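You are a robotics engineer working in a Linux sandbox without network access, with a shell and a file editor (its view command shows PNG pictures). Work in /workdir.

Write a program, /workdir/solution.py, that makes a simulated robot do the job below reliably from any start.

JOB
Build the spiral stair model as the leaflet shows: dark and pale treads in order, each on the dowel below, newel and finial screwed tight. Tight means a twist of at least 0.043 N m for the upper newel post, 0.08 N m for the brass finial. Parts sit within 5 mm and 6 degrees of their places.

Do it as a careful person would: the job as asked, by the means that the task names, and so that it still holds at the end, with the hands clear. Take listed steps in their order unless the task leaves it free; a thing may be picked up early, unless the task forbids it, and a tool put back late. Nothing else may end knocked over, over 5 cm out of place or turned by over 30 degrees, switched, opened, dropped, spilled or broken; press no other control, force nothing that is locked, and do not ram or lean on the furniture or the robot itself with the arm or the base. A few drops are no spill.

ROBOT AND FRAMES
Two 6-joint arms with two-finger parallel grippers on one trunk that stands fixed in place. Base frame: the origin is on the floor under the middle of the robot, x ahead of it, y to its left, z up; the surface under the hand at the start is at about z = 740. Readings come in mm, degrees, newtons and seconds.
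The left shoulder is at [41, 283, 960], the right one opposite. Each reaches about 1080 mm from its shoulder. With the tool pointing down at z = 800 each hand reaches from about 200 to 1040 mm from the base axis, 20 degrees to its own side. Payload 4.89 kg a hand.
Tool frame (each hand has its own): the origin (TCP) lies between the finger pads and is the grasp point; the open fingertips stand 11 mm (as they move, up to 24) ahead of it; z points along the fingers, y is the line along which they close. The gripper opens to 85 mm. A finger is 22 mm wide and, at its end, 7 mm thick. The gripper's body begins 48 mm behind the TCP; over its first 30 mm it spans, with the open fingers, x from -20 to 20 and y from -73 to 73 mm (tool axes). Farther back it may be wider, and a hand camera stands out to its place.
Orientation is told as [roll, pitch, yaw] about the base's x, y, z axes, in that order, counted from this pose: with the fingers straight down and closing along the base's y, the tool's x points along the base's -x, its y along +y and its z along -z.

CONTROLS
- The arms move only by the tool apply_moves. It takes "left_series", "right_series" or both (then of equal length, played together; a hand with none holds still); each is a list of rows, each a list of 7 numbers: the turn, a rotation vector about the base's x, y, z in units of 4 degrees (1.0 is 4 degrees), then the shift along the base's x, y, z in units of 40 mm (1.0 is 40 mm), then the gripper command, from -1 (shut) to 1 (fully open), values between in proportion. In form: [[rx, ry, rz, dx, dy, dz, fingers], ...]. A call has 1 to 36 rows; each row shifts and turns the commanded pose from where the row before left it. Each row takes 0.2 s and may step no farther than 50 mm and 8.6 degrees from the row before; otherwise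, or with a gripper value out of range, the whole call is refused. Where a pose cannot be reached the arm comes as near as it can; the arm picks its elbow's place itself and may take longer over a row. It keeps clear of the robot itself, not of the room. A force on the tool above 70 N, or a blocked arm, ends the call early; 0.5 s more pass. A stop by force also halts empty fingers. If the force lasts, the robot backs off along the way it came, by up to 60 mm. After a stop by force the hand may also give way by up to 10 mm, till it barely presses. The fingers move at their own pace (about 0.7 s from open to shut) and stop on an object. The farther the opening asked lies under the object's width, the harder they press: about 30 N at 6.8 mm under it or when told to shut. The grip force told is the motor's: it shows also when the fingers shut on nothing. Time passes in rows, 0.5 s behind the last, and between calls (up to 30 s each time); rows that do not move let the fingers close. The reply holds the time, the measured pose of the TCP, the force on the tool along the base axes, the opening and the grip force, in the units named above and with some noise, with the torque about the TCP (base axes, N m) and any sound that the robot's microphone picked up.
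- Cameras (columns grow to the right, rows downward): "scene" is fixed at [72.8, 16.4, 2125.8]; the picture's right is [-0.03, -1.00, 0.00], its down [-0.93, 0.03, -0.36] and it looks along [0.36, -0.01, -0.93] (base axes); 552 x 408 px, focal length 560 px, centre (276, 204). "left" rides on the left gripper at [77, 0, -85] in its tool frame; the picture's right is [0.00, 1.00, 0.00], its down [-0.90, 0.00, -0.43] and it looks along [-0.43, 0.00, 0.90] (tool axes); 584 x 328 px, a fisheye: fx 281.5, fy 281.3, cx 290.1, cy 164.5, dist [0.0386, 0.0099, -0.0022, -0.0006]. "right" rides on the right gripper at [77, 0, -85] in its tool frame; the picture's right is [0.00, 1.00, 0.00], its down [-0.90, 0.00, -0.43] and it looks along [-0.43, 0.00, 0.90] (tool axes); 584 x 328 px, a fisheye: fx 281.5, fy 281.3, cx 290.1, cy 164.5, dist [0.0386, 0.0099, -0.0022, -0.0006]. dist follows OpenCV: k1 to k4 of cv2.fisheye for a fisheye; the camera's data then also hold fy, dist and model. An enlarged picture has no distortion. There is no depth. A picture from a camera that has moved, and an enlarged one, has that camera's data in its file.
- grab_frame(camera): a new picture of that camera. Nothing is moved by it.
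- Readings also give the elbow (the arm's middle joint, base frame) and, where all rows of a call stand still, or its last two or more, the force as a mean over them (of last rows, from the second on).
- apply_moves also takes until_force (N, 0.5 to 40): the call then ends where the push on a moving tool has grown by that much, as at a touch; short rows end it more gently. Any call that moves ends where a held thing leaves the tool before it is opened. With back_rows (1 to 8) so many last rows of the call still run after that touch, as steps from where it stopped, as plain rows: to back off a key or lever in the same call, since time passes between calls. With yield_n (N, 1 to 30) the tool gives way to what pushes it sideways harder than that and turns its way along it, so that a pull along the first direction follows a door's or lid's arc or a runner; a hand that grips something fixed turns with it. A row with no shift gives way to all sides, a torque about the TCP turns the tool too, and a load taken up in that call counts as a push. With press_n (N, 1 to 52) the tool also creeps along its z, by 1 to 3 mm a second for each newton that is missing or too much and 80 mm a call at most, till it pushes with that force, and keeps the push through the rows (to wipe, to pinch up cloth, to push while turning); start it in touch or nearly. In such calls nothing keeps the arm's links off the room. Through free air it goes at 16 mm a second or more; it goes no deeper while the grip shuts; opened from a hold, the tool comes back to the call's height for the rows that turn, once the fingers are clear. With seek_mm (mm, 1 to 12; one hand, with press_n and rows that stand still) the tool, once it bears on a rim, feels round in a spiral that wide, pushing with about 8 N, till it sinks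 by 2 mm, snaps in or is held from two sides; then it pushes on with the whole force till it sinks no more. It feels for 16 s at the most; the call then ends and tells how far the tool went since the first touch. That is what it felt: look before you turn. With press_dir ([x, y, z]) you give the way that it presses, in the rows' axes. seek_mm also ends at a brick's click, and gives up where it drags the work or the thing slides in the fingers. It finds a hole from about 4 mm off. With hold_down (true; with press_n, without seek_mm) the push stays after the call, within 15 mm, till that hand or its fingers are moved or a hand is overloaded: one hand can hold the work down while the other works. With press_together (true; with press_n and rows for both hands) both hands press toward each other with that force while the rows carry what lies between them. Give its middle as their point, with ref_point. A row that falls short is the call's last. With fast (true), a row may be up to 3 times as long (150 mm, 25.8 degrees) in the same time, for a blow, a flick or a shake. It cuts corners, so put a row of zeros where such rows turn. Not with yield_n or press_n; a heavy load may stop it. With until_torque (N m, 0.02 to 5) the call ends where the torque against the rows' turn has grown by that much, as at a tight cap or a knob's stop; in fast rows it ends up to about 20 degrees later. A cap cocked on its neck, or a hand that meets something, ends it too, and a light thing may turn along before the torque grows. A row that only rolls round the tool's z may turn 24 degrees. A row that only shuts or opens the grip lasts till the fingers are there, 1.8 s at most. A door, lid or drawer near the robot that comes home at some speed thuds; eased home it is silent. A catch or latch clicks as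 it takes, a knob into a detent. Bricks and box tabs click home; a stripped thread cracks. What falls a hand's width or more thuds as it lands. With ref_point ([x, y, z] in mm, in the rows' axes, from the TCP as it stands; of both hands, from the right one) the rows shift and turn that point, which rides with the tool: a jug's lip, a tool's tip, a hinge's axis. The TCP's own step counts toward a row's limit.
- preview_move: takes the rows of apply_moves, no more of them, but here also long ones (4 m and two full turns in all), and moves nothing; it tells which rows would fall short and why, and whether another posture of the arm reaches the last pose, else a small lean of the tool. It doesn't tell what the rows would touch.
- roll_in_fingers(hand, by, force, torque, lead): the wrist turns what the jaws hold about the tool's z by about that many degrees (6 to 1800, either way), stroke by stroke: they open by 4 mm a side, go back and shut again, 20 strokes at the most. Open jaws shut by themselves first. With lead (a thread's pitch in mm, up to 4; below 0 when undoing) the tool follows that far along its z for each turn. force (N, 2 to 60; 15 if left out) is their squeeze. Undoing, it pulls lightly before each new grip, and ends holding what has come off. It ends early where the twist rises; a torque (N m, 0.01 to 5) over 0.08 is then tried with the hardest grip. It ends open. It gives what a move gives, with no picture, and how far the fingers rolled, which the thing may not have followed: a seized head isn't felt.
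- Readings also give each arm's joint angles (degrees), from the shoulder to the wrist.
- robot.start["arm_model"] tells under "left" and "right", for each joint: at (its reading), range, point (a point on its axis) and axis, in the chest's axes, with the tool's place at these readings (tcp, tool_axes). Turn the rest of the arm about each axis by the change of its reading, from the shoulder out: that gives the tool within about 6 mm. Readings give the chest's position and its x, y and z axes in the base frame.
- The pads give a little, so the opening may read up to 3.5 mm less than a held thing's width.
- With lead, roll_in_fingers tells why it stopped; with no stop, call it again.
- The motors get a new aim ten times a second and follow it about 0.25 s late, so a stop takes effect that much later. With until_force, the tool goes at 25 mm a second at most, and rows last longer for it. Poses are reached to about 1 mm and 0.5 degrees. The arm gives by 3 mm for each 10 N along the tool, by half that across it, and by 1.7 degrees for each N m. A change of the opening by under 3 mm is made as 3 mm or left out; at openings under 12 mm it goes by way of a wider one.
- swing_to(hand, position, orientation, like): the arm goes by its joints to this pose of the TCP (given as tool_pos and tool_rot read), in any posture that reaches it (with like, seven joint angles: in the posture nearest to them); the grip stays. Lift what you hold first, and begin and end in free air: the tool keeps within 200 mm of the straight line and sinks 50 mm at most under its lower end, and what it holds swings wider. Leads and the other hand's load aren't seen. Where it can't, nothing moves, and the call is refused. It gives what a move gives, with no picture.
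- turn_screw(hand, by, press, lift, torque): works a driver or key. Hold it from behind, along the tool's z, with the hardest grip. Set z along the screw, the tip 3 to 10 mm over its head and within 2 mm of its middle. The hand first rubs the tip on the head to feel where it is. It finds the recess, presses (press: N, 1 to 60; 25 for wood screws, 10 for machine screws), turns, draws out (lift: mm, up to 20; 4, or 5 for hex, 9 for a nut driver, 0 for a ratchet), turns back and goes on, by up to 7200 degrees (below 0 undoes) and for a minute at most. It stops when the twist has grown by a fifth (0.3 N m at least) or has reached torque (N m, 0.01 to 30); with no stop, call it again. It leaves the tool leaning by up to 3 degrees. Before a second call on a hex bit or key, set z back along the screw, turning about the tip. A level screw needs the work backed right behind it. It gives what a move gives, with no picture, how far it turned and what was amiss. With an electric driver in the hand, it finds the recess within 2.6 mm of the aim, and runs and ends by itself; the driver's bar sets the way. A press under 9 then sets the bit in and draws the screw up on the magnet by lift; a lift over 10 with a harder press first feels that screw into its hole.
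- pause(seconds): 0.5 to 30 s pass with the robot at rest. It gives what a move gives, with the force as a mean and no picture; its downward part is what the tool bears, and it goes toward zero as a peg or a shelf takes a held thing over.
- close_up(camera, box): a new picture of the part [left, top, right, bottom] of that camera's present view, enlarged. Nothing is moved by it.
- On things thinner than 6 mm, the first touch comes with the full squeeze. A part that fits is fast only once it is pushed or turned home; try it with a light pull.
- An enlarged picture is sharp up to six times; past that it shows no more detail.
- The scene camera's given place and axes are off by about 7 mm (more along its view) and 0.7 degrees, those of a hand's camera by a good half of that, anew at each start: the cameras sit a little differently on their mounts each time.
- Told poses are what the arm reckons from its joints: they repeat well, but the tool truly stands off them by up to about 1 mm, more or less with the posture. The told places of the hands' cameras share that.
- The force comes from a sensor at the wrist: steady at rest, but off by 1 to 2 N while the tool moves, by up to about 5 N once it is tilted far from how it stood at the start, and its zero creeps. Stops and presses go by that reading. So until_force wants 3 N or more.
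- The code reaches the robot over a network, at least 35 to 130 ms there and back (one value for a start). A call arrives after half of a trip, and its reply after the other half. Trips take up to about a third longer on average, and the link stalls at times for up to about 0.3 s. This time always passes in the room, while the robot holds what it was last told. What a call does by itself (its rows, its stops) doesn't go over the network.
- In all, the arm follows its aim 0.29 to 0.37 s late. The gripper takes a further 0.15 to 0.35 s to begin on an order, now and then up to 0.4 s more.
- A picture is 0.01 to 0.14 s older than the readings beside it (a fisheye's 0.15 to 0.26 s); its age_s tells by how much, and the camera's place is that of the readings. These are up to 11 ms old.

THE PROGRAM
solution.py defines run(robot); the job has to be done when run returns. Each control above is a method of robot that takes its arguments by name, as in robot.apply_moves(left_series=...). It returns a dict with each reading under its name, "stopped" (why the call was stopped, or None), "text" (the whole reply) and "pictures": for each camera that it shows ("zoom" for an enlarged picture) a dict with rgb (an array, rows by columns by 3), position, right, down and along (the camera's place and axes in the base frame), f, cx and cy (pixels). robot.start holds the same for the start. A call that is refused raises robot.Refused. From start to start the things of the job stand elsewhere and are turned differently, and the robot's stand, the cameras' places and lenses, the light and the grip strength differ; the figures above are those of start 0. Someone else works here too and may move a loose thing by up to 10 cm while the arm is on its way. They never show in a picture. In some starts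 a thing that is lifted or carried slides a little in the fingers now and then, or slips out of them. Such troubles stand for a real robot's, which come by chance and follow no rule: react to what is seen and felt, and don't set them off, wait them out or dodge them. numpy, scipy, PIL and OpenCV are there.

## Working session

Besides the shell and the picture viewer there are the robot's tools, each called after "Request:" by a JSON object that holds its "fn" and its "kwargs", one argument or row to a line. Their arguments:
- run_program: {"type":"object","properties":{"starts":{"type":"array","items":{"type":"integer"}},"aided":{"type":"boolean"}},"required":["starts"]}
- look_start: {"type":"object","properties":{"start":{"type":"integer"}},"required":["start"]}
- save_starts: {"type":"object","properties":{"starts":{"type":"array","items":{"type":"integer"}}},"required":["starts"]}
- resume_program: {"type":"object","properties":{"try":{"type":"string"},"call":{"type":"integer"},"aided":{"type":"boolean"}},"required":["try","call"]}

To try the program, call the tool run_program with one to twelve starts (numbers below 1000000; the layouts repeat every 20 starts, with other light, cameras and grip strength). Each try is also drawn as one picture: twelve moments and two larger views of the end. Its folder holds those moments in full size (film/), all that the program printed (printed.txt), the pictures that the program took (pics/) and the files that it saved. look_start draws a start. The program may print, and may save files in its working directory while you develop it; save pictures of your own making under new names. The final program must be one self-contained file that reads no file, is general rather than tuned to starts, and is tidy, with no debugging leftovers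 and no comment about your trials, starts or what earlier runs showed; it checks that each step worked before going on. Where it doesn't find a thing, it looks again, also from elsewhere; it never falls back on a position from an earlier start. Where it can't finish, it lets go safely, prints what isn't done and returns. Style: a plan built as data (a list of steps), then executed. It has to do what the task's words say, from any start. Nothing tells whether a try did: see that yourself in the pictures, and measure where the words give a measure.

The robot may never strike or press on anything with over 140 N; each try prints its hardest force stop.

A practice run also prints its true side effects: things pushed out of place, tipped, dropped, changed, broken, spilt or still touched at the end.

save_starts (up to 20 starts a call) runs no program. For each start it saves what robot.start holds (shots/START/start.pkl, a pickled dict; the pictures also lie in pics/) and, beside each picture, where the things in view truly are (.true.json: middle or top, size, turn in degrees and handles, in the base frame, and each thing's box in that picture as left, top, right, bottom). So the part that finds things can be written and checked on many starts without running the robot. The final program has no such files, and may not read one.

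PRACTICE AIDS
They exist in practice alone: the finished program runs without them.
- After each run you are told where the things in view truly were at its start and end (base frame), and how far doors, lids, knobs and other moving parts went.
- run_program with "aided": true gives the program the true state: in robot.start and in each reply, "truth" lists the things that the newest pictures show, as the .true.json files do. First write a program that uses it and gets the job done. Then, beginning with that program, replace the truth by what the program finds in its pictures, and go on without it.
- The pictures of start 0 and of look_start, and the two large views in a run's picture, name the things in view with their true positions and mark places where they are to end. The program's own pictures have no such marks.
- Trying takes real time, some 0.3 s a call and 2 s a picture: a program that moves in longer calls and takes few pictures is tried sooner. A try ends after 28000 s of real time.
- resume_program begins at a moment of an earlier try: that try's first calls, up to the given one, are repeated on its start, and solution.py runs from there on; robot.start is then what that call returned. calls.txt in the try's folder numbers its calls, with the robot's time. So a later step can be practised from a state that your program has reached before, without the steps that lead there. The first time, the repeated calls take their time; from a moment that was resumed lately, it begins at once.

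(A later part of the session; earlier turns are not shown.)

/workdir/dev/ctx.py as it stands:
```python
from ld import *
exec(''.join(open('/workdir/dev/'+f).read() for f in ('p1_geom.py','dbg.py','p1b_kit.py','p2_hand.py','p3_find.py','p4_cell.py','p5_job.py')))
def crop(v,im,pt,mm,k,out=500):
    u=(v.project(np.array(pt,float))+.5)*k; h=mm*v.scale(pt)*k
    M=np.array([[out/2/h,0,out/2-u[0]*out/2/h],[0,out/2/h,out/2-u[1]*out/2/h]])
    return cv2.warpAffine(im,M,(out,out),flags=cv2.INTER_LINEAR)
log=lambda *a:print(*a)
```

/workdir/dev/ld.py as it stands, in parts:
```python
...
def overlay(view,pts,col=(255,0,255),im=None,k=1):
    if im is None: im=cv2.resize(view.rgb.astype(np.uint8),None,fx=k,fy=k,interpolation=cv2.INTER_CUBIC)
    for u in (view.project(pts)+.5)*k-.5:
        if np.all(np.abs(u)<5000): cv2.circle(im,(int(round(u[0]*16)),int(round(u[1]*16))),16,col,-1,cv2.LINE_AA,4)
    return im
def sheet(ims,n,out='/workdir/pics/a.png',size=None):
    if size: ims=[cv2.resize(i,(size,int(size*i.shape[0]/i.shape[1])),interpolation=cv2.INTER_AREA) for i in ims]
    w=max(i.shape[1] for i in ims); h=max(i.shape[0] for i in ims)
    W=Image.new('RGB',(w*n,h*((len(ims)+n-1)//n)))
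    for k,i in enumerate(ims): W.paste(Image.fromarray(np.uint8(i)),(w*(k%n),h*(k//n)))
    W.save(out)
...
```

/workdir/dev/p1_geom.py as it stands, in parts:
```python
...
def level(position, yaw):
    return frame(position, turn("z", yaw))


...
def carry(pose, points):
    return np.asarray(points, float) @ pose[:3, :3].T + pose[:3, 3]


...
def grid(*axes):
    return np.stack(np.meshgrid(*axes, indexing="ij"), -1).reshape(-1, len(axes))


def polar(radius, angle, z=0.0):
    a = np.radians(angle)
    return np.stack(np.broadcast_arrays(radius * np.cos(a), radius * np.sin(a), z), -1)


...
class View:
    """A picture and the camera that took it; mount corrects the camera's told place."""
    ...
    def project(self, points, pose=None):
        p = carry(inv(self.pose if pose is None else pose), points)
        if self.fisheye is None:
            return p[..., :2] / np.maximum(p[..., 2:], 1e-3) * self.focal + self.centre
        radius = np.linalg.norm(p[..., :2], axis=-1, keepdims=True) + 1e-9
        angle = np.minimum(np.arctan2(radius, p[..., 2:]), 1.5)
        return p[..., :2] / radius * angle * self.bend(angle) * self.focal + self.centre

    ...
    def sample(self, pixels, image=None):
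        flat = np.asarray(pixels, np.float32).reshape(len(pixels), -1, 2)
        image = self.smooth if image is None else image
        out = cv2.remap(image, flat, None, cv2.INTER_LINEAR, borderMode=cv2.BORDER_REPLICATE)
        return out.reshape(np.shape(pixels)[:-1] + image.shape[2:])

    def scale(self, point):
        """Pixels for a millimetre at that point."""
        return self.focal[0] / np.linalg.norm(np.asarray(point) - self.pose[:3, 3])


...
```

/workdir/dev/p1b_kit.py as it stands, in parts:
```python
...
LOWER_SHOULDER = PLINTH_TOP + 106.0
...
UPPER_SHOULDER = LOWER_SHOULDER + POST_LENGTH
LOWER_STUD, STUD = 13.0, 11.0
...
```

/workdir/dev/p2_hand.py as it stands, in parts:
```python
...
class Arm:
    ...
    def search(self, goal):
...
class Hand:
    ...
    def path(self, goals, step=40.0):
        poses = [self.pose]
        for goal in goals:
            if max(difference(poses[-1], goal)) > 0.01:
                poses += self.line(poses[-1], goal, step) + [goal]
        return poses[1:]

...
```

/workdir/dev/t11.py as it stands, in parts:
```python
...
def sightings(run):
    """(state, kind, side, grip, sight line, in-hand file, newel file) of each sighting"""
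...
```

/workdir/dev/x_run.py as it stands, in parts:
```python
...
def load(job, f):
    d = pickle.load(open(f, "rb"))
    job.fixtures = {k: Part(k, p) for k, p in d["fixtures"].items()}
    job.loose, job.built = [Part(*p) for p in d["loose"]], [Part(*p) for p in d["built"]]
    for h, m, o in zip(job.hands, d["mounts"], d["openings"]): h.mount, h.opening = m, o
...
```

```bash
cd /workdir/dev; cat p5_job.py p6_run.py x_run.py dbg.py t11.py ld.py ed.py
```

```text
# ---------------------------------------------------------------- the job

TORQUE = {"post": 0.09, "finial": 0.14}
THREAD = {"post": 4.0, "finial": 6.0}
PITCH = 1.0
TRIES = 8
OFF = np.zeros(3)
ASIDE = [(x, side * y, 0) for x, y in ((-36, 0), (-46, 0), (-20, 42), (-42, 22), (-20, 53), (0, 60)) for side in (1, -1)[:1 + bool(y)]]
AIMS = [np.zeros(3)] * 2 + list(polar(1.2, np.arange(0, 360, 90)))


class Job(Cell):
    """Carries out the plan's steps."""

    def __init__(self, robot):
        super().__init__(robot)
        self.tried, self.ready, self.troubles = [], False, (Trouble, robot.Refused)

    def step(self, number):
        """Where a tread or the landing is to end; the lowest is number 0."""
        return self.plinth.pose @ level((0, 0, (number + 1) * THICK), number * STEP_ANGLE)

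    def seats(self, kind):
        """Where the next part, of this kind, is to end; a round one may end at any yaw."""
        if kind in OUTLINES:
            return [self.step(sum(part.kind in OUTLINES for part in self.built))]
        return [level((*self.plinth.pose[:2, 3], COLLAR_TOP if kind == "collar" else UPPER_SHOULDER), yaw) for yaw in ROUND_YAWS]

    def prepare(self, spots):
        for hand in self.hands:
            hand.move(at_height(hand.pose, LOOKOUT))
        survey = self.survey(spots)
        self.take_stock(survey)
        for hand in self.hands:
            self.calibrate(hand)
        self.take_stock(survey)
        self.measure_plinth()
        self.ready = True
        self.make_way()

    # ---- choosing

    def takes(self, part, grips, points):
        for grip in grips:
            for hand in self.nearest_hands(part.middle()):
                failed = any(hand is other and max(difference(part.pose @ grip.pose, pose)) < 4 for other, pose in self.tried[-2:])
                if not failed and self.can_hold(hand, part.pose, grip, points):
                    yield hand, grip

    def sighting_pose(self, hand, kind, grip, seat, points):
        """A tool pose that has the held part beside the newel's tip and both in the camera's view, or None."""
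        over = at_height(seat, self.tip() + DEPTH[kind] + 22)
        tip = rod(7.5, self.shoulder(), self.tip()) + [*seat[:2, 3], 0]
        for aside in ASIDE:
            place = shifted(over, turn("z", yaw_of(over @ grip.pose)) @ aside)
            pose = place @ grip.pose
            if all(hand.arm.reaches(at, 2.0) and hand.clearance(at, points, grip.width) > 10 for at in (over @ grip.pose, pose)):
                if hand.would_see(pose, grip.width, tip, [Part(kind, place).body()]):
                    return pose
        return None

    def first_move(self, part, detours, points):
        """Hand, grip and goal of the first move that brings the part to its seat, by way of so many places on the table."""
        if not detours:
            for hand, grip in self.takes(part, fitting_grips(part), points):
                for seat in self.seats(part.kind):
                    lift = self.tip() + DEPTH[part.kind] - seat[2, 3]
                    if self.can_hold(hand, seat, grip, points, (0, lift / 2, lift)):
                        if self.sighting_pose(hand, part.kind, grip, seat, points) is not None:
                            return hand, grip, seat
            return None
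        if detours == 2 and (part.upright() or part.kind in OUTLINES):
            return None
        takes = list(islice(self.takes(part, moving_grips(part), points), 4))
        for xy, yaw in product(self.free_spots(part.kind, points)[:24] if takes else [], ROUND_YAWS):
            for hand, grip in takes:
                there = resting(part.kind, xy, yaw, grip.attitude if detours == 1 else LYING)
                if self.can_hold(hand, there.pose, grip, points):
                    if self.first_move(resting(part.kind, xy, yaw) if detours == 1 else there, detours - 1, points):
                        return hand, grip, there.pose
                    break
        return None

    def take(self, part, hand, grip):
        self.tried.append((hand, part.pose @ grip.pose))
        self.pick(hand, part, grip)

    def shift(self, part, hand, grip, goal):
        self.take(part, hand, grip)
        self.lift(hand)
        self.put_down(hand, goal)

    def make_way(self):
        """Move aside the parts that the growing stair would shut in."""
        for kind in ("collar", "finial"):
            self.identify(kind)
        steps = [kind for _, kind in PLAN if kind in OUTLINES]
        stair = np.concatenate([Part(kind, self.step(number)).body() for number, kind in enumerate(steps)])
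        for part in [part for part in self.loose if part.kind in MODELS and part.kind != "post" and not part.astray()]:
            points = self.obstacles(part)
            if not any(self.takes(part, moving_grips(part), np.r_[points, stair])):
                moves = (self.first_move(part, detours, points) for detours in (1, 2))
                move = next(filter(None, moves), None)
                log("make way", part.kind, move is not None)
                if move:
                    self.shift(part, *move)

    def fetch(self, kind):
        """Take a part of this kind, a stray one first, in a grip that fits it on the newel. Returns hand, grip and seat."""
        for _ in range(5):
            self.identify(kind)
            parts = [part for part in self.loose if part.kind == kind]
            if kind == "post" and parts and parts[0].upright() and parts[0].pose[2, 3] < LOWER_SHOULDER and not self.measure_post(parts[0]):
                self.loose.remove(parts[0])
                continue
            parts.sort(key=lambda part: np.linalg.norm(part.middle() - self.plinth.pose[:3, 3]))
            choices = sorted(product(parts, range(3)), key=lambda choice: (not choice[0].astray(), choice[1]))
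            moves = ((part, detours, self.first_move(part, detours, self.obstacles(part))) for part, detours in choices)
            part, detours, move = next((found for found in moves if found[2]), (None, 0, None))
            if move is None:
                break
            if not detours:
                self.take(part, *move[:2])
                return move
            self.shift(part, *move)
        self.tried = []
        raise Trouble(f"no {kind} part is to be had")

    # ---- fitting

    def over_newel(self, hand):
        return np.linalg.norm((hand.pose @ hand.hold - self.plinth.pose)[:2, 3]) < 10

    def lift(self, hand):
        """Lift the held part off the table, or off the newel."""
        if self.over_newel(hand):
            stopped = hand.move(raised(hand.pose, max(self.tip() + 15 - hand.height, 1)), step=4, until_force=12)
        else:
            stopped = hand.move(raised(hand.pose, HOVER), step=8)
        hand.check_hold()
        if stopped:
            raise Trouble(f"the {hand.held.kind} part could not be lifted")
        self.feared = []

    def sight(self, hand, grip, seat):
        """With the part held beside the newel's tip, measure both from the same place. Returns the corrected seat."""
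        kind = hand.held.kind
        newel = level((*self.plinth.pose[:2, 3], self.shoulder()), 0)
        pose = self.sighting_pose(hand, kind, grip, seat, self.obstacles())
        if pose is None:
            raise Trouble(f"the {kind} part cannot be brought to the newel in this grip")
        self.travel(hand, pose)
        held = Part(kind, hand.pose @ hand.hold)
        seen, share = fit_in_hand(hand.zoom(held.body()[BODIES[kind][:, 0] < 75], 1.3), held, hand.pose)
        by, sure = fit_newel(hand.zoom(carry(newel, rod(12, 0, STUD))), newel, self.tip() - self.shoulder())
        change = inv(held.pose) @ seen.pose
        log("sight", change[:3, 3], Rotation.from_matrix(change[:3, :3]).as_rotvec(degrees=True), share, "newel", by[:2], sure)
        if share > 0.45:
            hand.hold = inv(hand.pose) @ seen.pose
        if share <= 0.45 or max(difference(inv(hand.hold), grip.pose)) > 7:
            raise Trouble(f"the {kind} part has shifted in the fingers")
        if sure < 0.38:
            raise Trouble("the newel is not where it was")
        self.plinth.pose = shifted(self.plinth.pose, by)
        return shifted(seat, by)

    def approach(self, hand, seat, z):
        """Bring the held part over the newel and its underside down to z. Returns the force on the free hand."""
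        def with_underside_at(height):
            return at_height(seat, height + DEPTH[hand.held.kind]) @ inv(hand.hold)

        above = with_underside_at(self.tip() + 4)
        self.feared = self.places_on_newel(hand.held.kind)
        hand.move(at_height(above, hand.pose[2, 3]), above, step=20)
        hand.settle(above)
        zero = hand.feel()
        hand.check_hold()
        if z < self.tip() and not hand.move(with_underside_at(z), step=2.5, until_force=6):
            hand.settle(with_underside_at(z))
        return zero

    def lower(self, hand, seat, zero):
        """Slide the held part down the newel and onto the dowel. False if it does not come down to its seat."""
        bottom, axis = seat[2, 3] - DEPTH[hand.held.kind], frame(seat[:3, 3])
        log("on", (inv(seat) @ hand.pose @ hand.hold)[:2, 3])
        for twist in (2, -4, 6, -8, None):
            if hand.sink(bottom + DOWEL_HEIGHT + 2, zero, 4, 14):
                hand.sink(bottom - 3, zero, 1.5, 7)
            log("seat", hand.height - bottom)
            if twist is None or not bottom + 3 < hand.height < bottom + DOWEL_HEIGHT + 4:
                break
            hand.move(raised(hand.pose, 4), axis @ level((0, 0, 4), twist) @ inv(axis) @ hand.pose, step=4)
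        return hand.height < bottom + 3

    def release(self, hand, grip, seat):
        """Let go of a part on the newel, and see that it sits in its place."""
        kind = hand.held.kind
        self.let_go(hand, grip.opening)
        part = Part(kind, seat)
        seen, share = fit_on_newel(hand.zoom(part.body()[BODIES[kind][:, 2] > -50], 1.3), [part], self.shoulder())
        at = inv(seat) @ seen.pose
        log("placed", at[:3, 3], yaw_of(at), tilt_of(at), share)
        if share < enough(kind) or max(difference(seen.pose, seat)) > 4.5:
            raise Trouble(f"the {kind} part does not sit in its place")
        self.count_in(part)

    def count_in(self, part):
        self.built.append(Part(part.kind, inv(self.plinth.pose) @ part.pose))
        self.tried, self.feared = [], []

    def stack(self, kind):
        hand, grip, seat = self.fetch(kind)
        for aim in AIMS:
            self.lift(hand)
            seat = self.sight(hand, grip, seat)
            zero = self.approach(hand, shifted(seat, aim), self.shoulder() + 3)
            if hand.sink(self.shoulder() - 4, zero, 1.5, 7) and self.lower(hand, seat, zero):
                return self.release(hand, grip, seat)
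            log("missed", hand.height - self.shoulder())
        raise Trouble(f"the {kind} part does not go down to its seat")

    def set_on_stud(self, hand, grip, seat):
        """Lower the held part over the stud till its thread bears. Returns the corrected seat."""
        caught = self.shoulder() + THREAD[hand.held.kind] + 2.6
        for aim in AIMS:
            self.lift(hand)
            seat = self.sight(hand, grip, seat)
            zero = self.approach(hand, shifted(seat, aim + OFF), self.tip())
            hand.sink(self.shoulder(), zero, 1.0, 5)
            if hand.height > caught:
                log("too high", hand.height - self.shoulder(), hand.pose[:3, 3])
                hand.seek()
            if hand.height < caught:
                return seat
        raise Trouble(f"the {hand.held.kind} part does not go on the stud")

    def screw(self, kind):
        hand, grip, seat = self.fetch(kind)
        if not self.over_newel(hand):
            seat = self.set_on_stud(hand, grip, seat)
        log("caught", (inv(seat) @ hand.pose @ hand.hold)[:3, 3])
        self.feared = self.places_on_newel(kind)
        for _ in range(10):
            stopped = hand.roll(by=360, lead=PITCH, torque=TORQUE[kind])
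            hand.check_hold()
            if "rose to the torque" in (stopped or "") and hand.readings["fingers rolled"] < 60:
                log("tight", hand.height - seat[2, 3] + DEPTH[kind])
                return self.release(hand, grip, seat)
            hand.move(tool((*seat[:2, 3], hand.pose[2, 3]), yaw_of(hand.pose) + 180), step=2)
        raise Trouble(f"the {kind} part does not come tight")

    # ---- second tries

    def places_on_newel(self, kind):
        seat = self.seats(kind)[0]
        return [Part(kind, at_height(seat, z)) for z in np.arange(seat[2, 3], self.tip() + DEPTH[kind] + 3, 5)]

    def unload(self, hand):
        """Put what the hand holds back where it was taken from; failing that, let go of it."""
        hand.feel()
        if hand.held and hand.gap > 2.5 and hand.opening == 0:
            try:
                if self.over_newel(hand):
                    self.lift(hand)
                self.put_down(hand, self.resting_place(hand))
            except self.troubles as trouble:
                print(trouble)
        if hand.held:
            self.let_go(hand, hand.gap + 11)
        if self.ready and np.linalg.norm((hand.pose - self.plinth.pose)[:2, 3]) < 60:
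            hand.move(raised(hand.pose, max(self.shoulder() + 55 - hand.pose[2, 3], 0)), step=12)

    def resting_place(self, hand):
        part, points = hand.held, self.obstacles()
        if not (part.kind == "post" and part.upright()) and np.linalg.norm((part.pose - self.plinth.pose)[:2, 3]) > 60:
            return part.pose
        for xy in self.free_spots(part.kind, points):
            for yaw in ROUND_YAWS:
                pose = resting(part.kind, xy, yaw).pose
                if all(hand.clearance(raised(pose, rise) @ inv(hand.hold), points, hand.gap + 11) > 2.5 for rise in (0, HOVER)):
                    return pose
        raise Trouble(f"there is no room to put the {part.kind} part down")

    def search_newel(self, kind):
        """See whether a part was left on the newel; it is either in its place or to be taken again."""
        places = self.feared = self.places_on_newel(kind)
        view = self.look(np.r_[places[0].body(), places[-1].body()], 260, (-5, 8, 22))
        yaws = (0, 7, -7) if kind in OUTLINES else (0,)
        seen, share = fit_on_newel(view, [Part(kind, part.pose @ level((0, 0, 0), yaw)) for part in places for yaw in yaws], self.shoulder())
        log("on newel?", (inv(places[0].pose) @ seen.pose)[:3, 3], difference(seen.pose, places[0].pose)[1], share)
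        self.feared = []
        if share > enough(kind) + 0.1 and seen.pose[2, 3] > places[0].pose[2, 3] - 5:
            self.loose = [part for part in self.loose if part.kind != "wood" and (part.kind != kind or kind in SHADES)]
            if kind not in TORQUE and max(difference(seen.pose, places[0].pose)) < 3.5:
                self.count_in(places[0])
            else:
                self.loose.append(seen)

    def recover(self, kind, spots):
        for hand in self.hands:
            self.unload(hand)
        self.take_stock(self.survey(spots))
        self.measure_plinth()
        if self.feared:
            self.search_newel(kind)
        else:
            self.make_way()

    def do(self, action, kind):
        """Carry out one step; after each trouble, look at everything again and try anew."""
        done = len(self.built)
        for attempt in range(TRIES):
            try:
                spots = SURVEY + SURVEY_AGAIN * (attempt > 1)
                if not self.ready:
                    self.prepare(spots)
                elif attempt:
                    self.recover(kind, spots)
                if len(self.built) == done:
                    getattr(self, action)(kind)
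                return True
            except self.troubles as trouble:
                log("!! TROUBLE", trouble, "t", self.hands[0].readings["time"])
                print(f"{trouble}; looking again")
        return False

    def finish(self):
        for hand in self.hands:
            try:
                self.unload(hand)
                self.park(hand)
            except self.troubles as trouble:
                print(trouble)


def run(robot):
    job = Job(robot)
    for action, kind in PLAN:
        if not job.do(action, kind):
            break
    job.finish()
    left = [f"{action} the {kind} part" for action, kind in PLAN[len(job.built):]]
    print("Not done: " + ", ".join(left) if left else "The stair is built, and the post and the finial are tight.")
import pickle, os
RESUME, BASE, UPTO = None, 0, 16
def save(job, n):
    t = job.hands[0].readings["time"]
    pickle.dump(dict(fixtures={k: p.pose for k, p in job.fixtures.items()}, loose=[(p.kind, p.pose) for p in job.loose],
                     built=[(p.kind, p.pose) for p in job.built], mounts=[h.mount for h in job.hands],
                     openings=[h.opening for h in job.hands]), open(f"state{n}.pkl", "wb"))
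    log("== state", n, "t", t, "call", job.hands[0].robot.last + BASE)
def load(job, f):
    d = pickle.load(open(f, "rb"))
    job.fixtures = {k: Part(k, p) for k, p in d["fixtures"].items()}
    job.loose, job.built = [Part(*p) for p in d["loose"]], [Part(*p) for p in d["built"]]
    for h, m, o in zip(job.hands, d["mounts"], d["openings"]): h.mount, h.opening = m, o
class Counted:
    def __init__(s, r): s.r, s.n, s.start = r, 0, dict(r.start)
    def __getattr__(s, k):
        f = getattr(s.r, k)
        if k == "Refused": return f
        def g(**a):
            s.n += 1
            o = f(**a)
            for l in o.get("text", "").splitlines():
                if "sound" in l.lower() or "hear" in l.lower() or "microphone" in l.lower(): log("SOUND", k, o.get("time"), l[:200])
            if "time" in o and k not in ("close_up", "grab_frame"): s.last = s.n
            return o
        return g
def begin(robot):
    robot = Counted(robot)
    if "left" not in robot.start["pictures"] or "right" not in robot.start["pictures"]:
        robot.start["pictures"] = {c: robot.grab_frame(camera=c)["pictures"][c] for c in ("left", "right")}
    return Job(robot)
def run(robot):
    global OFF
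    s = int(os.getcwd().split('start')[-1])
    if s % 3 == 0: OFF = polar(2.6, 100 * s)
    job = begin(robot)
    if RESUME: load(job, "/workdir/runs/" + RESUME); job.ready = True
    for action, kind in PLAN[len(job.built):UPTO]:
        if not job.do(action, kind):
            print("gave up at", len(job.built)); break
        save(job, len(job.built))
    job.finish()


def log(*a):
    def f(x):
        if isinstance(x, np.ndarray): return "[" + " ".join("%.1f" % v if abs(v) > 3 else "%.2f" % v for v in x.ravel()) + "]"
        if isinstance(x, (float, np.floating)): return "%.2f" % x
        return str(x)
    with open("log.txt", "a") as o: print(*map(f, a), file=o)
from t_plan import *
import re
def sightings(run):
    """(state, kind, side, grip, sight line, in-hand file, newel file) of each sighting"""
    Z=zooms(run); pairs=[(f0,f) for (n0,_,f0),(n,t,f) in zip(Z,Z[1:]) if n==n0+1]; out=[]; k=0
    for l in open(f'../runs/{run}/log.txt'):
        if l.startswith('== state'): k=int(l.split()[2])
        if l.startswith('grip'): side=l.split()[1]; g=l[l.index('('):l.index(')')+1]
        if l.startswith('sight'): out.append((k,side,g,l.strip()))
    assert len(out)==len(pairs),(run,len(out),len(pairs))
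    return [o+p for o,p in zip(out,pairs)]
if __name__=='__main__':
  ims=[]
  for s in range(138,150):
    run=f'023_start{s}'; job=state(s,f'{run}/state7.pkl')
    for k,side,g,l,f0,f in sightings(run):
        if k==7:
            print(s,side,g,l[l.index('newel'):])
            v=View(load(f),job.hands[side=='right'].mount); pose=level((*job.plinth.pose[:2,3],UPPER_SHOULDER),0)
            pts=np.concatenate([carry(pose,polar(r,np.arange(0,360,15),z)) for r,z in ((6,-1),(2,STUD))])
            ims.append(overlay(v,pts)); break
  sheet(ims,4,size=420)
import json,pickle,numpy as np,sys,glob,cv2
from PIL import Image
sys.path.insert(0,'/workdir/dev')
def load(f):
    f=f.replace('.png','').replace('.json','')
    c=json.load(open(f+'.json'))
    c={k:(np.array(v) if isinstance(v,list) else v) for k,v in c.items()}
    c['rgb']=np.array(Image.open(f+'.png').convert('RGB'))
    return c
def truth(s):
    T={}
    for c in ('scene','left','right'):
        for t in json.load(open(f'/workdir/shots/{s%20}/pics/000_{c}.true.json'))['things']: T[(t['name'],tuple(t['centre']))]=t
    return list(T.values())
def overlay(view,pts,col=(255,0,255),im=None,k=1):
    if im is None: im=cv2.resize(view.rgb.astype(np.uint8),None,fx=k,fy=k,interpolation=cv2.INTER_CUBIC)
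    for u in (view.project(pts)+.5)*k-.5:
        if np.all(np.abs(u)<5000): cv2.circle(im,(int(round(u[0]*16)),int(round(u[1]*16))),16,col,-1,cv2.LINE_AA,4)
    return im
def sheet(ims,n,out='/workdir/pics/a.png',size=None):
    if size: ims=[cv2.resize(i,(size,int(size*i.shape[0]/i.shape[1])),interpolation=cv2.INTER_AREA) for i in ims]
    w=max(i.shape[1] for i in ims); h=max(i.shape[0] for i in ims)
    W=Image.new('RGB',(w*n,h*((len(ims)+n-1)//n)))
    for k,i in enumerate(ims): W.paste(Image.fromarray(np.uint8(i)),(w*(k%n),h*(k//n)))
    W.save(out)
def zooms(run):
    """call number -> picture file, for the close-ups of a run"""
    calls=[(int(l.split()[0]),float(l.split()[1])) for l in open(f'/workdir/runs/{run}/calls.txt') if 'close_up' in l]
    return [(n,t,f) for (n,t),f in zip(calls,sorted(glob.glob(f'/workdir/runs/{run}/pics/*zoom.png'),key=lambda f:int(f.split('/')[-1].split('_')[0])))]
def before(run,t,k=1):
    return [f for n,tt,f in zooms(run) if tt<=t+0.6][-k]
def sub(f,a,b,n=1):
    s=open(f).read(); assert s.count(a)>=1,(f,a); assert n==0 or s.count(a)==n,(f,a,s.count(a)); open(f,'w').write(s.replace(a,b))
def between(f,a,b,new):
    s=open(f).read(); i=s.index(a); j=s.index(b,i) if b else len(s); open(f,'w').write(s[:i]+new+s[j:])
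```

```bash
cd /workdir/dev; cat t_plan.py | head -40; cat > t12.py <<'E'
from t11 import *
import pickle
D=[]
for s in range(138,150):
    run=f'023_start{s}'
    for k,side,g,l,f0,f in sightings(run):
        st=pickle.load(open(f'../runs/{run}/state{max(k,1)}.pkl','rb'))
        nx=pickle.load(open(f'../runs/{run}/state{k+1}.pkl','rb'))
        m=re.search(r'newel \[(\S+) (\S+)\] (\S+)',l)
        D.append(dict(s=s,k=k,side=side,g=g,f=f,f0=f0,mount=st['mounts'][side=='right'],prior=st['fixtures']['plinth'],after=nx['fixtures']['plinth'],by=[float(m[1]),float(m[2])],sure=float(m[3])))
pickle.dump(D,open('/workdir/dev/sights.pkl','wb'))
for s in range(138,150):
    print(s,' '.join('%d:%.1f/%.2f'%(d['k'],np.hypot(*d['by']),d['sure']) for d in D if d['s']==s))
E
python3 t12.py
```

```text
from ctx import *; import time

class Fake:
    Refused=ZeroDivisionError
    def __init__(s,d): s.start=d
def scene(s):
    job=Job(Fake(pickle.load(open(f'../shots/{s}/start.pkl','rb'))))
    for t in truth(s):
        k=[k for k in ('dark','pale','landing','collar','plinth','post') if k in t['name']][0]; c=t['centre']
        if k=='plinth': job.fixtures[k]=Part(k,level([c[0],c[1],PLINTH_TOP],t['yaw']-90))
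        elif k=='post': job.fixtures['stand']=Part('stand',level([c[0],c[1],762],t['yaw'])); job.loose.append(Part(k,level([c[0],c[1],857.5],0)))
        else: job.loose.append(resting(k,c,t["yaw"]))
    return job
if __name__=='__main__':
  for s in map(int,sys.argv[1:]):
    job=scene(s); out=[]; t0=time.time()
    for action,kind in PLAN[:-1]:
        while 1:
            parts=sorted([p for p in job.loose if p.kind==kind],key=lambda p:np.linalg.norm(p.middle()-job.plinth.pose[:3,3]))
            moves=((p,d,job.first_move(p,d,job.obstacles(p))) for d in range(2) for p in parts)
            p,d,m=next((f for f in moves if f[2]),(None,0,None))
            if m is None: out.append('FAIL'); job.loose.remove(parts[0]); job.built.append(Part(kind,inv(job.plinth.pose)@job.seats(kind)[0])); break
            job.loose.remove(p)
            if d: job.loose.append(Part(kind,m[2])); out.append('relay'+str(m[1].name).replace(' ',''))
            else: job.built.append(Part(kind,inv(job.plinth.pose)@m[2])); out.append(m[0].side[0]+str(m[1].name[2])+('m' if m[1].name[1]==180 and kind in SHADES else '')); break
    print(s,' '.join(out),round(time.time()-t0))
def state(s,f):
    job=Job(Fake(pickle.load(open(f'../shots/{s%20}/start.pkl','rb'))))
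    d=pickle.load(open('../runs/'+f,'rb'))
    job.fixtures = {k: Part(k, p) for k, p in d["fixtures"].items()}
    job.loose, job.built = [Part(*p) for p in d["loose"]], [Part(*p) for p in d["built"]]
    for h,m in zip(job.hands,d['mounts']): h.mount=m
    return job
138 0:0.5/0.71 1:1.4/0.72 2:1.3/0.85 3:0.2/0.86 4:2.4/0.66 5:2.4/0.90 6:0.3/0.63 7:0.7/0.64 8:0.8/0.75 9:1.7/0.68 10:0.9/0.62 11:0.4/0.70 12:1.2/0.87 13:2.6/0.81 14:0.7/0.66 15:1.1/0.76
139 0:0.8/0.75 1:0.9/0.80 2:0.8/0.72 3:0.8/0.70 4:0.1/0.66 5:1.2/0.83 6:0.6/0.60 7:0.6/0.66 8:0.6/0.83 9:0.2/0.85 10:0.3/0.84 11:0.2/0.86 12:0.6/0.75 13:0.6/0.72 14:1.4/0.69 15:0.2/0.78
140 0:1.0/0.67 1:0.5/0.74 2:0.3/0.63 3:1.0/0.83 4:0.8/0.83 5:0.3/0.62 6:0.7/0.64 7:5.0/0.50 7:1.1/0.49 7:0.2/0.49 7:0.3/0.49 7:0.4/0.49 7:0.4/0.48 7:1.3/0.75 8:0.7/0.73 9:0.8/0.68 10:1.1/0.59 11:1.8/0.62 12:1.0/0.84 13:0.5/0.77 14:0.9/0.69 15:1.0/0.76
141 0:0.5/0.76 1:0.7/0.78 2:0.3/0.82 3:0.7/0.85 4:0.3/0.87 5:0.1/0.88 6:0.4/0.67 7:0.5/0.67 8:0.3/0.87 9:0.1/0.87 10:0.1/0.88 11:0.9/0.86 12:1.2/0.86 13:1.1/0.79 14:1.4/0.70 15:0.4/0.83
142 0:2.0/0.72 1:1.9/0.81 2:1.6/0.80 3:0.2/0.87 4:1.6/0.89 5:0.2/0.88 6:1.9/0.70 7:1.9/0.75 8:1.7/0.88 9:1.2/0.91 10:0.4/0.90 11:0.9/0.86 12:0.7/0.73 13:1.6/0.77 14:1.6/0.75 15:0.8/0.79
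143 0:0.4/0.71 1:0.2/0.79 2:1.0/0.67 3:0.4/0.77 4:0.4/0.85 5:0.5/0.89 6:0.4/0.62 7:0.2/0.72 8:0.7/0.84 9:0.5/0.90 10:0.1/0.90 11:0.3/0.87 12:0.4/0.84 13:0.6/0.76 14:0.6/0.66 15:0.6/0.86
144 0:0.3/0.77 1:0.1/0.80 2:0.1/0.72 3:0.2/0.67 4:1.5/0.86 5:0.7/0.85 6:0.5/0.63 7:5.3/0.50 7:0.5/0.52 7:0.1/0.52 7:0.2/0.52 7:0.3/0.52 7:0.3/0.52 7:5.7/0.50 7:0.2/0.50 7:0.1/0.51 7:0.2/0.51 7:0.3/0.50 7:0.4/0.50 7:0.1/0.70 8:0.9/0.77 9:0.6/0.78 10:0.1/0.64 11:0.6/0.88 12:0.1/0.89 13:0.7/0.74 14:1.7/0.64 15:1.5/0.87
145 0:1.2/0.69 1:0.1/0.75 2:0.3/0.84 3:0.3/0.73 4:0.6/0.88 5:0.2/0.88 6:0.2/0.64 7:4.9/0.50 7:0.9/0.50 7:0.3/0.50 7:0.3/0.50 7:0.2/0.50 7:0.5/0.50 7:0.6/0.71 8:0.2/0.77 9:0.5/0.69 10:1.1/0.85 11:0.4/0.85 12:0.9/0.81 13:0.7/0.74 14:1.1/0.66 15:0.3/0.85
146 0:0.7/0.63 1:1.0/0.72 2:0.6/0.70 3:0.9/0.85 4:0.4/0.76 5:0.2/0.86 6:1.3/0.63 7:1.0/0.69 8:0.5/0.72 9:0.7/0.87 10:0.4/0.62 11:0.9/0.60 12:0.8/0.74 13:1.1/0.73 14:2.7/0.74 15:0.5/0.83
147 0:0.8/0.83 1:0.2/0.85 2:0.6/0.77 3:0.9/0.71 4:0.5/0.77 5:0.8/0.51 6:0.8/0.61 7:0.8/0.65 8:0.7/0.81 9:0.4/0.80 10:1.4/0.72 11:0.3/0.71 12:0.9/0.65 13:0.5/0.92 14:1.8/0.62 15:0.4/0.85
148 0:0.8/0.78 1:1.1/0.84 2:0.3/0.85 3:1.4/0.72 4:0.2/0.69 5:2.6/0.66 5:0.1/0.82 6:1.4/0.66 7:1.2/0.63 8:1.0/0.79 9:0.3/0.76 10:0.6/0.84 11:0.8/0.84 12:0.1/0.85 13:0.7/0.73 14:0.6/0.77 15:0.3/0.77
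149 0:2.0/0.68 1:1.3/0.77 2:0.6/0.75 3:1.5/0.85 4:0.9/0.87 5:0.6/0.89 6:0.2/0.63 7:1.0/0.70 8:1.7/0.86 9:0.7/0.76 10:0.3/0.73 11:0.7/0.84 12:1.2/0.80 13:1.3/0.72 14:1.1/0.69 15:0.9/0.74
```

```bash
cd /workdir/dev; cat > t13.py <<'E'
from ctx import *
import pickle,sys
from multiprocessing import Pool
D=pickle.load(open('sights.pkl','rb'))
shifts = grid(np.arange(-5, 5, 0.15), np.arange(-5, 5, 0.15), [0])
def work(d):
    view=View(load(d['f']),d['mount']); up=d['k']>=7
    base=d['prior'] if d['k'] else d['after']
    pose=level((*base[:2,3],UPPER_SHOULDER if up else LOWER_SHOULDER),0); stud=STUD if up else LOWER_STUD
    img=cv2.GaussianBlur(view.rgb, (0, 0), 0.12 * view.scale(pose[:3, 3]))
    light = np.log(img + 15)
    brass = np.clip((light[..., 1] - light[..., 2] - 0.3) / 0.15, 0, 1)
    glare = np.clip((img[...,:2].min(-1)-225)/20,0,1)
    W={'old':brass,'glare':np.maximum(brass,glare),'half':0.5+0.5*brass,'hg':0.4+0.6*np.maximum(brass,glare),'none':brass*0+1}
    S={k:0 for k in W}
    for radius, z in ((6.0, -1.0), (5.2, 0), (3.0, stud - 1.2), (2.0, stud)):
        rims = [carry(pose, polar(radius + by, np.arange(0, 360, 10), z)) for by in (-0.2, 0.2)]
        inner, outer = (view.project(shifts[:, None] + rim) for rim in rims)
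        step = np.tanh(np.linalg.norm(view.sample(inner, light) - view.sample(outer, light), axis=2)/0.25)
        for k,w in W.items(): S[k]=S[k]+np.mean(step*view.sample(inner,np.float32(w)),axis=1)/4
    out={}
    for k,s in S.items():
        b=shifts[s.argmax()]; far=np.linalg.norm(shifts-b,axis=1)>1.6
        out[k]=(b[:2],s.max(),s[far].max())
    return out
if __name__=='__main__':
    with Pool(2) as p: R=p.map(work,D)
    pickle.dump(R,open('sights_res.pkl','wb'))
    for k in R[0]:
        n=np.array([np.hypot(*r[k][0]) for r in R]); sc=np.array([r[k][1] for r in R]); mg=np.array([r[k][1]-r[k][2] for r in R])
        diff=np.array([np.linalg.norm(r[k][0]-r['old'][0]) for r,d in zip(R,D) if d['sure']>0.55])
        print(k,'shift>3:',(n>3).sum(),'score',np.percentile(sc,[0,5,50]).round(2),'margin',np.percentile(mg,[0,2,10,50]).round(3),'vs old',np.percentile(diff,[50,90,100]).round(2))
    for r,d in zip(R,D):
        if d['sure']<0.6: print(d['s'],d['k'],' '.join('%s %.1f,%.1f %.2f/%.2f'%(k,*v[0],v[1],v[2]) for k,v in r.items()))
E
time python3 t13.py
```

```text
old shift>3: 24 score [0.47 0.49 0.74] margin [0.02  0.036 0.078 0.313] vs old [0. 0. 0.]
glare shift>3: 9 score [0.47 0.52 0.74] margin [0.006 0.019 0.112 0.313] vs old [0.   0.   0.34]
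half shift>3: 0 score [0.51 0.59 0.76] margin [0.046 0.067 0.104 0.314] vs old [0.   0.15 0.34]
hg shift>3: 0 score [0.51 0.61 0.76] margin [0.039 0.074 0.156 0.312] vs old [0.   0.15 0.34]
none shift>3: 0 score [0.51 0.66 0.79] margin [0.091 0.126 0.22  0.31 ] vs old [0.08 0.21 0.45]
140 7 old 4.6,-2.0 0.49/0.45 glare 0.6,0.3 0.63/0.50 half 0.7,0.1 0.62/0.51 hg 0.6,0.3 0.70/0.51 none 0.6,0.3 0.80/0.53
140 7 old 4.2,-2.1 0.47/0.42 glare 0.7,-0.2 0.59/0.48 half 0.7,-0.2 0.59/0.49 hg 0.7,-0.0 0.66/0.49 none 0.6,-0.2 0.79/0.51
140 7 old 4.9,-2.3 0.48/0.46 glare 0.6,-0.0 0.60/0.49 half 0.6,-0.0 0.61/0.50 hg 0.6,-0.0 0.67/0.50 none 0.4,-0.0 0.78/0.52
140 7 old 4.3,-2.1 0.48/0.46 glare 0.7,-0.2 0.61/0.48 half 0.7,-0.2 0.61/0.49 hg 0.7,-0.0 0.67/0.49 none 0.7,-0.0 0.79/0.51
140 7 old 4.2,-2.1 0.48/0.44 glare 0.7,-0.2 0.61/0.48 half 0.7,-0.2 0.61/0.50 hg 0.7,-0.2 0.68/0.50 none 0.7,-0.2 0.79/0.52
140 7 old 4.3,-2.1 0.48/0.43 glare 0.9,-0.3 0.52/0.48 half 0.9,-0.3 0.59/0.50 hg 0.9,-0.2 0.62/0.50 none 0.9,-0.2 0.78/0.52
140 10 old 1.2,0.3 0.60/0.38 glare 1.2,0.3 0.60/0.38 half 1.2,0.3 0.64/0.39 hg 1.2,0.3 0.63/0.39 none 1.2,0.3 0.68/0.40
144 7 old 4.6,-2.6 0.50/0.46 glare 4.6,-2.6 0.50/0.47 half 0.4,-0.0 0.61/0.52 hg 0.6,0.1 0.59/0.51 none 0.4,0.1 0.79/0.54
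144 7 old 4.9,-2.6 0.51/0.45 glare 4.9,-2.6 0.51/0.49 half 0.4,0.1 0.59/0.53 hg 0.6,0.3 0.60/0.52 none 0.4,0.3 0.78/0.54
144 7 old 4.9,-2.4 0.52/0.46 glare 4.9,-2.4 0.52/0.51 half 0.4,0.1 0.59/0.53 hg 0.4,0.3 0.61/0.53 none 0.4,0.3 0.78/0.55
144 7 old 4.9,-2.7 0.51/0.46 glare 0.4,-0.0 0.59/0.52 half 0.4,-0.0 0.61/0.53 hg 0.4,0.1 0.66/0.53 none 0.3,0.1 0.78/0.55
144 7 old 4.9,-2.6 0.48/0.43 glare 0.7,-0.0 0.53/0.49 half 0.7,-0.0 0.59/0.50 hg 0.7,-0.0 0.62/0.50 none 0.6,0.1 0.78/0.53
144 7 old 4.9,-2.4 0.52/0.47 glare 0.4,0.1 0.58/0.53 half 0.4,0.1 0.59/0.54 hg 0.4,0.3 0.66/0.54 none 0.4,0.3 0.77/0.55
144 7 old 4.9,-2.3 0.48/0.41 glare 4.9,-2.3 0.48/0.41 half 0.6,-0.0 0.57/0.50 hg 0.7,0.1 0.54/0.50 none 0.6,0.1 0.79/0.52
144 7 old 4.9,-2.4 0.47/0.41 glare 4.9,-2.4 0.47/0.42 half 0.6,0.1 0.57/0.50 hg 0.6,0.1 0.56/0.49 none 0.4,0.1 0.78/0.53
144 7 old 4.9,-2.3 0.50/0.42 glare 0.4,-0.2 0.52/0.50 half 0.4,-0.2 0.57/0.51 hg 0.4,0.1 0.61/0.51 none 0.4,0.1 0.79/0.54
144 7 old 4.0,-2.1 0.47/0.40 glare 4.0,-2.1 0.47/0.40 half 0.7,-0.2 0.57/0.50 hg 0.7,-0.2 0.53/0.49 none 0.7,-0.0 0.78/0.53
144 7 old 4.9,-2.6 0.50/0.45 glare 0.4,-0.0 0.54/0.51 half 0.4,-0.0 0.57/0.52 hg 0.4,-0.0 0.63/0.52 none 0.3,-0.0 0.79/0.55
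144 7 old 4.9,-2.1 0.48/0.39 glare 0.6,-0.0 0.50/0.49 half 0.6,-0.0 0.57/0.50 hg 0.6,-0.0 0.60/0.50 none 0.6,0.3 0.79/0.53
145 7 old 3.6,-2.6 0.50/0.47 glare 3.6,-2.4 0.50/0.50 half -0.5,-0.2 0.62/0.52 hg -0.3,-0.3 0.60/0.51 none -0.5,-0.2 0.80/0.53
145 7 old 4.5,-2.7 0.49/0.46 glare -0.0,-0.0 0.55/0.50 half -0.2,-0.0 0.61/0.51 hg -0.2,0.1 0.64/0.51 none -0.3,0.1 0.79/0.52
145 7 old 4.0,-2.7 0.50/0.44 glare -0.5,-0.2 0.60/0.51 half -0.5,-0.2 0.61/0.52 hg -0.5,-0.2 0.67/0.52 none -0.6,-0.0 0.79/0.53
145 7 old 4.3,-2.9 0.50/0.45 glare 4.3,-2.9 0.50/0.48 half -0.3,-0.3 0.61/0.52 hg -0.3,-0.3 0.59/0.51 none -0.3,-0.2 0.78/0.53
145 7 old 4.2,-2.9 0.50/0.45 glare 4.2,-2.9 0.50/0.45 half -0.3,-0.5 0.60/0.52 hg -0.3,-0.5 0.57/0.51 none -0.3,-0.3 0.79/0.53
145 7 old 3.9,-2.4 0.50/0.45 glare -0.5,0.1 0.61/0.51 half -0.5,-0.2 0.60/0.51 hg -0.5,0.1 0.67/0.52 none -0.6,0.1 0.78/0.53
147 5 old 0.7,0.4 0.51/0.40 glare 0.7,0.4 0.51/0.40 half 0.7,0.4 0.51/0.41 hg 0.7,0.4 0.51/0.40 none 0.7,0.4 0.51/0.42
real	0m19.821s
user	0m27.605s
sys	0m3.869s
```

```bash
cd /workdir/dev; ls ../runs | tr '\n' ' '; echo; cat > t14.py <<'E'
from t11 import *
import pickle,os
D=[]
for run in sorted(os.listdir('../runs')):
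    if not os.path.exists(f'../runs/{run}/log.txt') or run.startswith('023'): continue
    try: S=sightings(run)
    except Exception as e: continue
    for k,side,g,l,f0,f in S:
        try:
            st=pickle.load(open(f'../runs/{run}/state{max(k,1)}.pkl','rb'))
            nx=pickle.load(open(f'../runs/{run}/state{k+1}.pkl','rb'))
        except Exception: continue
        m=re.search(r'newel \[(\S+) (\S+)\] (\S+)',l)
        if not m: continue
        D.append(dict(s=run,k=k,side=side,g=g,f=f,f0=f0,mount=st['mounts'][side=='right'],prior=st['fixtures']['plinth'],after=nx['fixtures']['plinth'],by=[float(m[1]),float(m[2])],sure=float(m[3])))
print(len(D),set(d['s'][:3] for d in D))
pickle.dump(D,open('/workdir/dev/sights_old.pkl','wb'))
E
python3 t14.py; sed -e "s/sights.pkl/sights_old.pkl/" t13.py > t13b.py; python3 t13b.py | cut -c1-220 | head -40
```

```text
002_start0 003_start0 003_start1 003_start2 003_start3 004_start0 005_start0 006_start0 007_start0 008_start0 008_start18 008_start2 008_start7 009_start0 010_start0 011_start0 012_start0 013_start0 014_start0 015_start0 016_start0 017_start0 018_start1 018_start2 018_start7 019_start1 019_start2 019_start7 020_start100 020_start101 020_start102 020_start103 020_start104 020_start105 020_start106 020_start107 020_start108 020_start109 021_start110 021_start111 021_start112 021_start113 021_start114 021_start115 021_start116 021_start117 021_start118 021_start119 021_start124 021_start125 022_start126 022_start127 022_start128 022_start129 022_start130 022_start131 022_start132 022_start133 022_start134 022_start135 022_start136 022_start137 023_start138 023_start139 023_start140 023_start141 023_start142 023_start143 023_start144 023_start145 023_start146 023_start147 023_start148 023_start149 
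96 {'020', '022', '021'}
old shift>3: 11 score [0.   0.04 0.75] margin [0.    0.    0.008 0.327] vs old [0. 0. 0.]
glare shift>3: 11 score [0.   0.04 0.75] margin [0.    0.    0.008 0.327] vs old [0. 0. 0.]
half shift>3: 11 score [0.01 0.07 0.77] margin [0.    0.001 0.012 0.324] vs old [ 0.    0.21 14.  ]
hg shift>3: 11 score [0.01 0.07 0.76] margin [0.    0.    0.012 0.326] vs old [ 0.    0.21 14.  ]
none shift>3: 11 score [0.03 0.1  0.8 ] margin [0.    0.    0.014 0.323] vs old [ 0.15  1.86 14.  ]
020_start102 3 old 1.3,-0.5 0.69/0.44 glare 1.3,-0.5 0.69/0.44 half 1.3,-0.5 0.72/0.46 hg 1.3,-0.5 0.71/0.45 none 1.3,-0.5 0.74/0.48
020_start102 6 old -2.0,0.4 0.70/0.41 glare -2.0,0.4 0.70/0.41 half -2.0,0.4 0.70/0.45 hg -2.0,0.4 0.70/0.44 none -2.0,0.4 0.71/0.48
020_start102 7 old 2.4,-0.3 0.50/0.40 glare 2.4,-0.0 0.70/0.41 half 2.4,-0.3 0.66/0.43 hg 2.4,-0.0 0.76/0.43 none 2.4,-0.2 0.85/0.48
020_start102 14 old -2.1,1.2 0.67/0.47 glare -2.1,1.2 0.67/0.47 half -2.1,1.2 0.70/0.47 hg -2.1,1.2 0.70/0.47 none -2.1,1.2 0.73/0.48
020_start103 3 old 0.1,-0.0 0.73/0.43 glare 0.1,-0.0 0.73/0.43 half 0.1,-0.0 0.76/0.45 hg 0.1,-0.0 0.76/0.45 none 0.1,0.1 0.79/0.48
020_start103 6 old 1.0,1.2 0.67/0.45 glare 1.0,1.2 0.67/0.45 half 1.0,1.2 0.67/0.48 hg 1.0,1.2 0.67/0.47 none 1.0,1.2 0.67/0.50
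020_start103 6 old 1.2,0.9 0.70/0.51 glare 1.2,0.9 0.70/0.51 half 1.2,0.9 0.70/0.52 hg 1.2,0.9 0.70/0.52 none 1.2,0.9 0.70/0.54
020_start103 6 old 1.3,1.3 0.76/0.45 glare 1.3,1.3 0.76/0.45 half 1.3,1.3 0.76/0.48 hg 1.3,1.3 0.76/0.47 none 1.3,1.3 0.76/0.51
020_start103 14 old 0.7,1.0 0.71/0.48 glare 0.7,1.0 0.71/0.48 half 0.7,1.0 0.72/0.48 hg 0.7,1.0 0.72/0.48 none 0.7,1.0 0.74/0.48
020_start108 5 old 0.7,0.3 0.62/0.43 glare 0.7,0.3 0.62/0.43 half 0.6,0.3 0.63/0.44 hg 0.7,0.3 0.63/0.44 none 0.6,0.3 0.64/0.45
020_start108 6 old -1.8,0.3 0.62/0.53 glare -1.8,0.3 0.62/0.53 half -1.8,0.3 0.62/0.53 hg -1.8,0.3 0.62/0.53 none -1.4,0.4 0.62/0.54
020_start108 7 old 1.2,-0.0 0.66/0.41 glare 1.2,-0.0 0.66/0.41 half 1.3,0.1 0.70/0.42 hg 1.3,0.1 0.69/0.42 none 1.3,0.1 0.76/0.43
020_start108 7 old 1.0,-0.0 0.69/0.39 glare 1.0,-0.0 0.69/0.39 half 1.0,-0.0 0.73/0.41 hg 1.0,-0.0 0.72/0.41 none 1.0,-0.0 0.78/0.44
020_start108 8 old 0.6,-1.2 0.71/0.39 glare 0.6,-1.2 0.71/0.39 half 0.4,-1.1 0.74/0.44 hg 0.4,-1.1 0.74/0.44 none 0.6,-1.1 0.78/0.47
```

```bash
cd /workdir/dev; cat > t15.py <<'E'
from ctx import *
import pickle
D=pickle.load(open('sights.pkl','rb')); R=pickle.load(open('sights_res.pkl','rb'))
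o=sorted(range(len(D)),key=lambda i:R[i]['none'][1]-R[i]['none'][2])[:8]
ims=[]
for i in o:
    d=D[i]; v=View(load(d['f']),d['mount']); up=d['k']>=7; base=d['prior'] if d['k'] else d['after']
    pose=level((*(base[:2,3]+R[i]['none'][0]),UPPER_SHOULDER if up else LOWER_SHOULDER),0)
    print(d['s'],d['k'],d['g'],R[i]['none'])
    ims.append(overlay(v,np.concatenate([carry(pose,polar(r,np.arange(0,360,20),z)) for r,z in ((6,-1),(2,STUD if up else LOWER_STUD))])))
sheet(ims,4,size=360)
E
python3 t15.py
```

```text
Traceback (most recent call last):
  File "/workdir/dev/t15.py", line 4, in <module>
    o=sorted(range(len(D)),key=lambda i:R[i]['none'][1]-R[i]['none'][2])[:8]
      ~~~~~~^^^^^^^^^^^^^^^^^^^^^^^^^^^^^^^^^^^^^^^^^^^^^^^^^^^^^^^^^^^^
  File "/workdir/dev/t15.py", line 4, in <lambda>
    o=sorted(range(len(D)),key=lambda i:R[i]['none'][1]-R[i]['none'][2])[:8]
                                        ~^^^
IndexError: list index out of range
```

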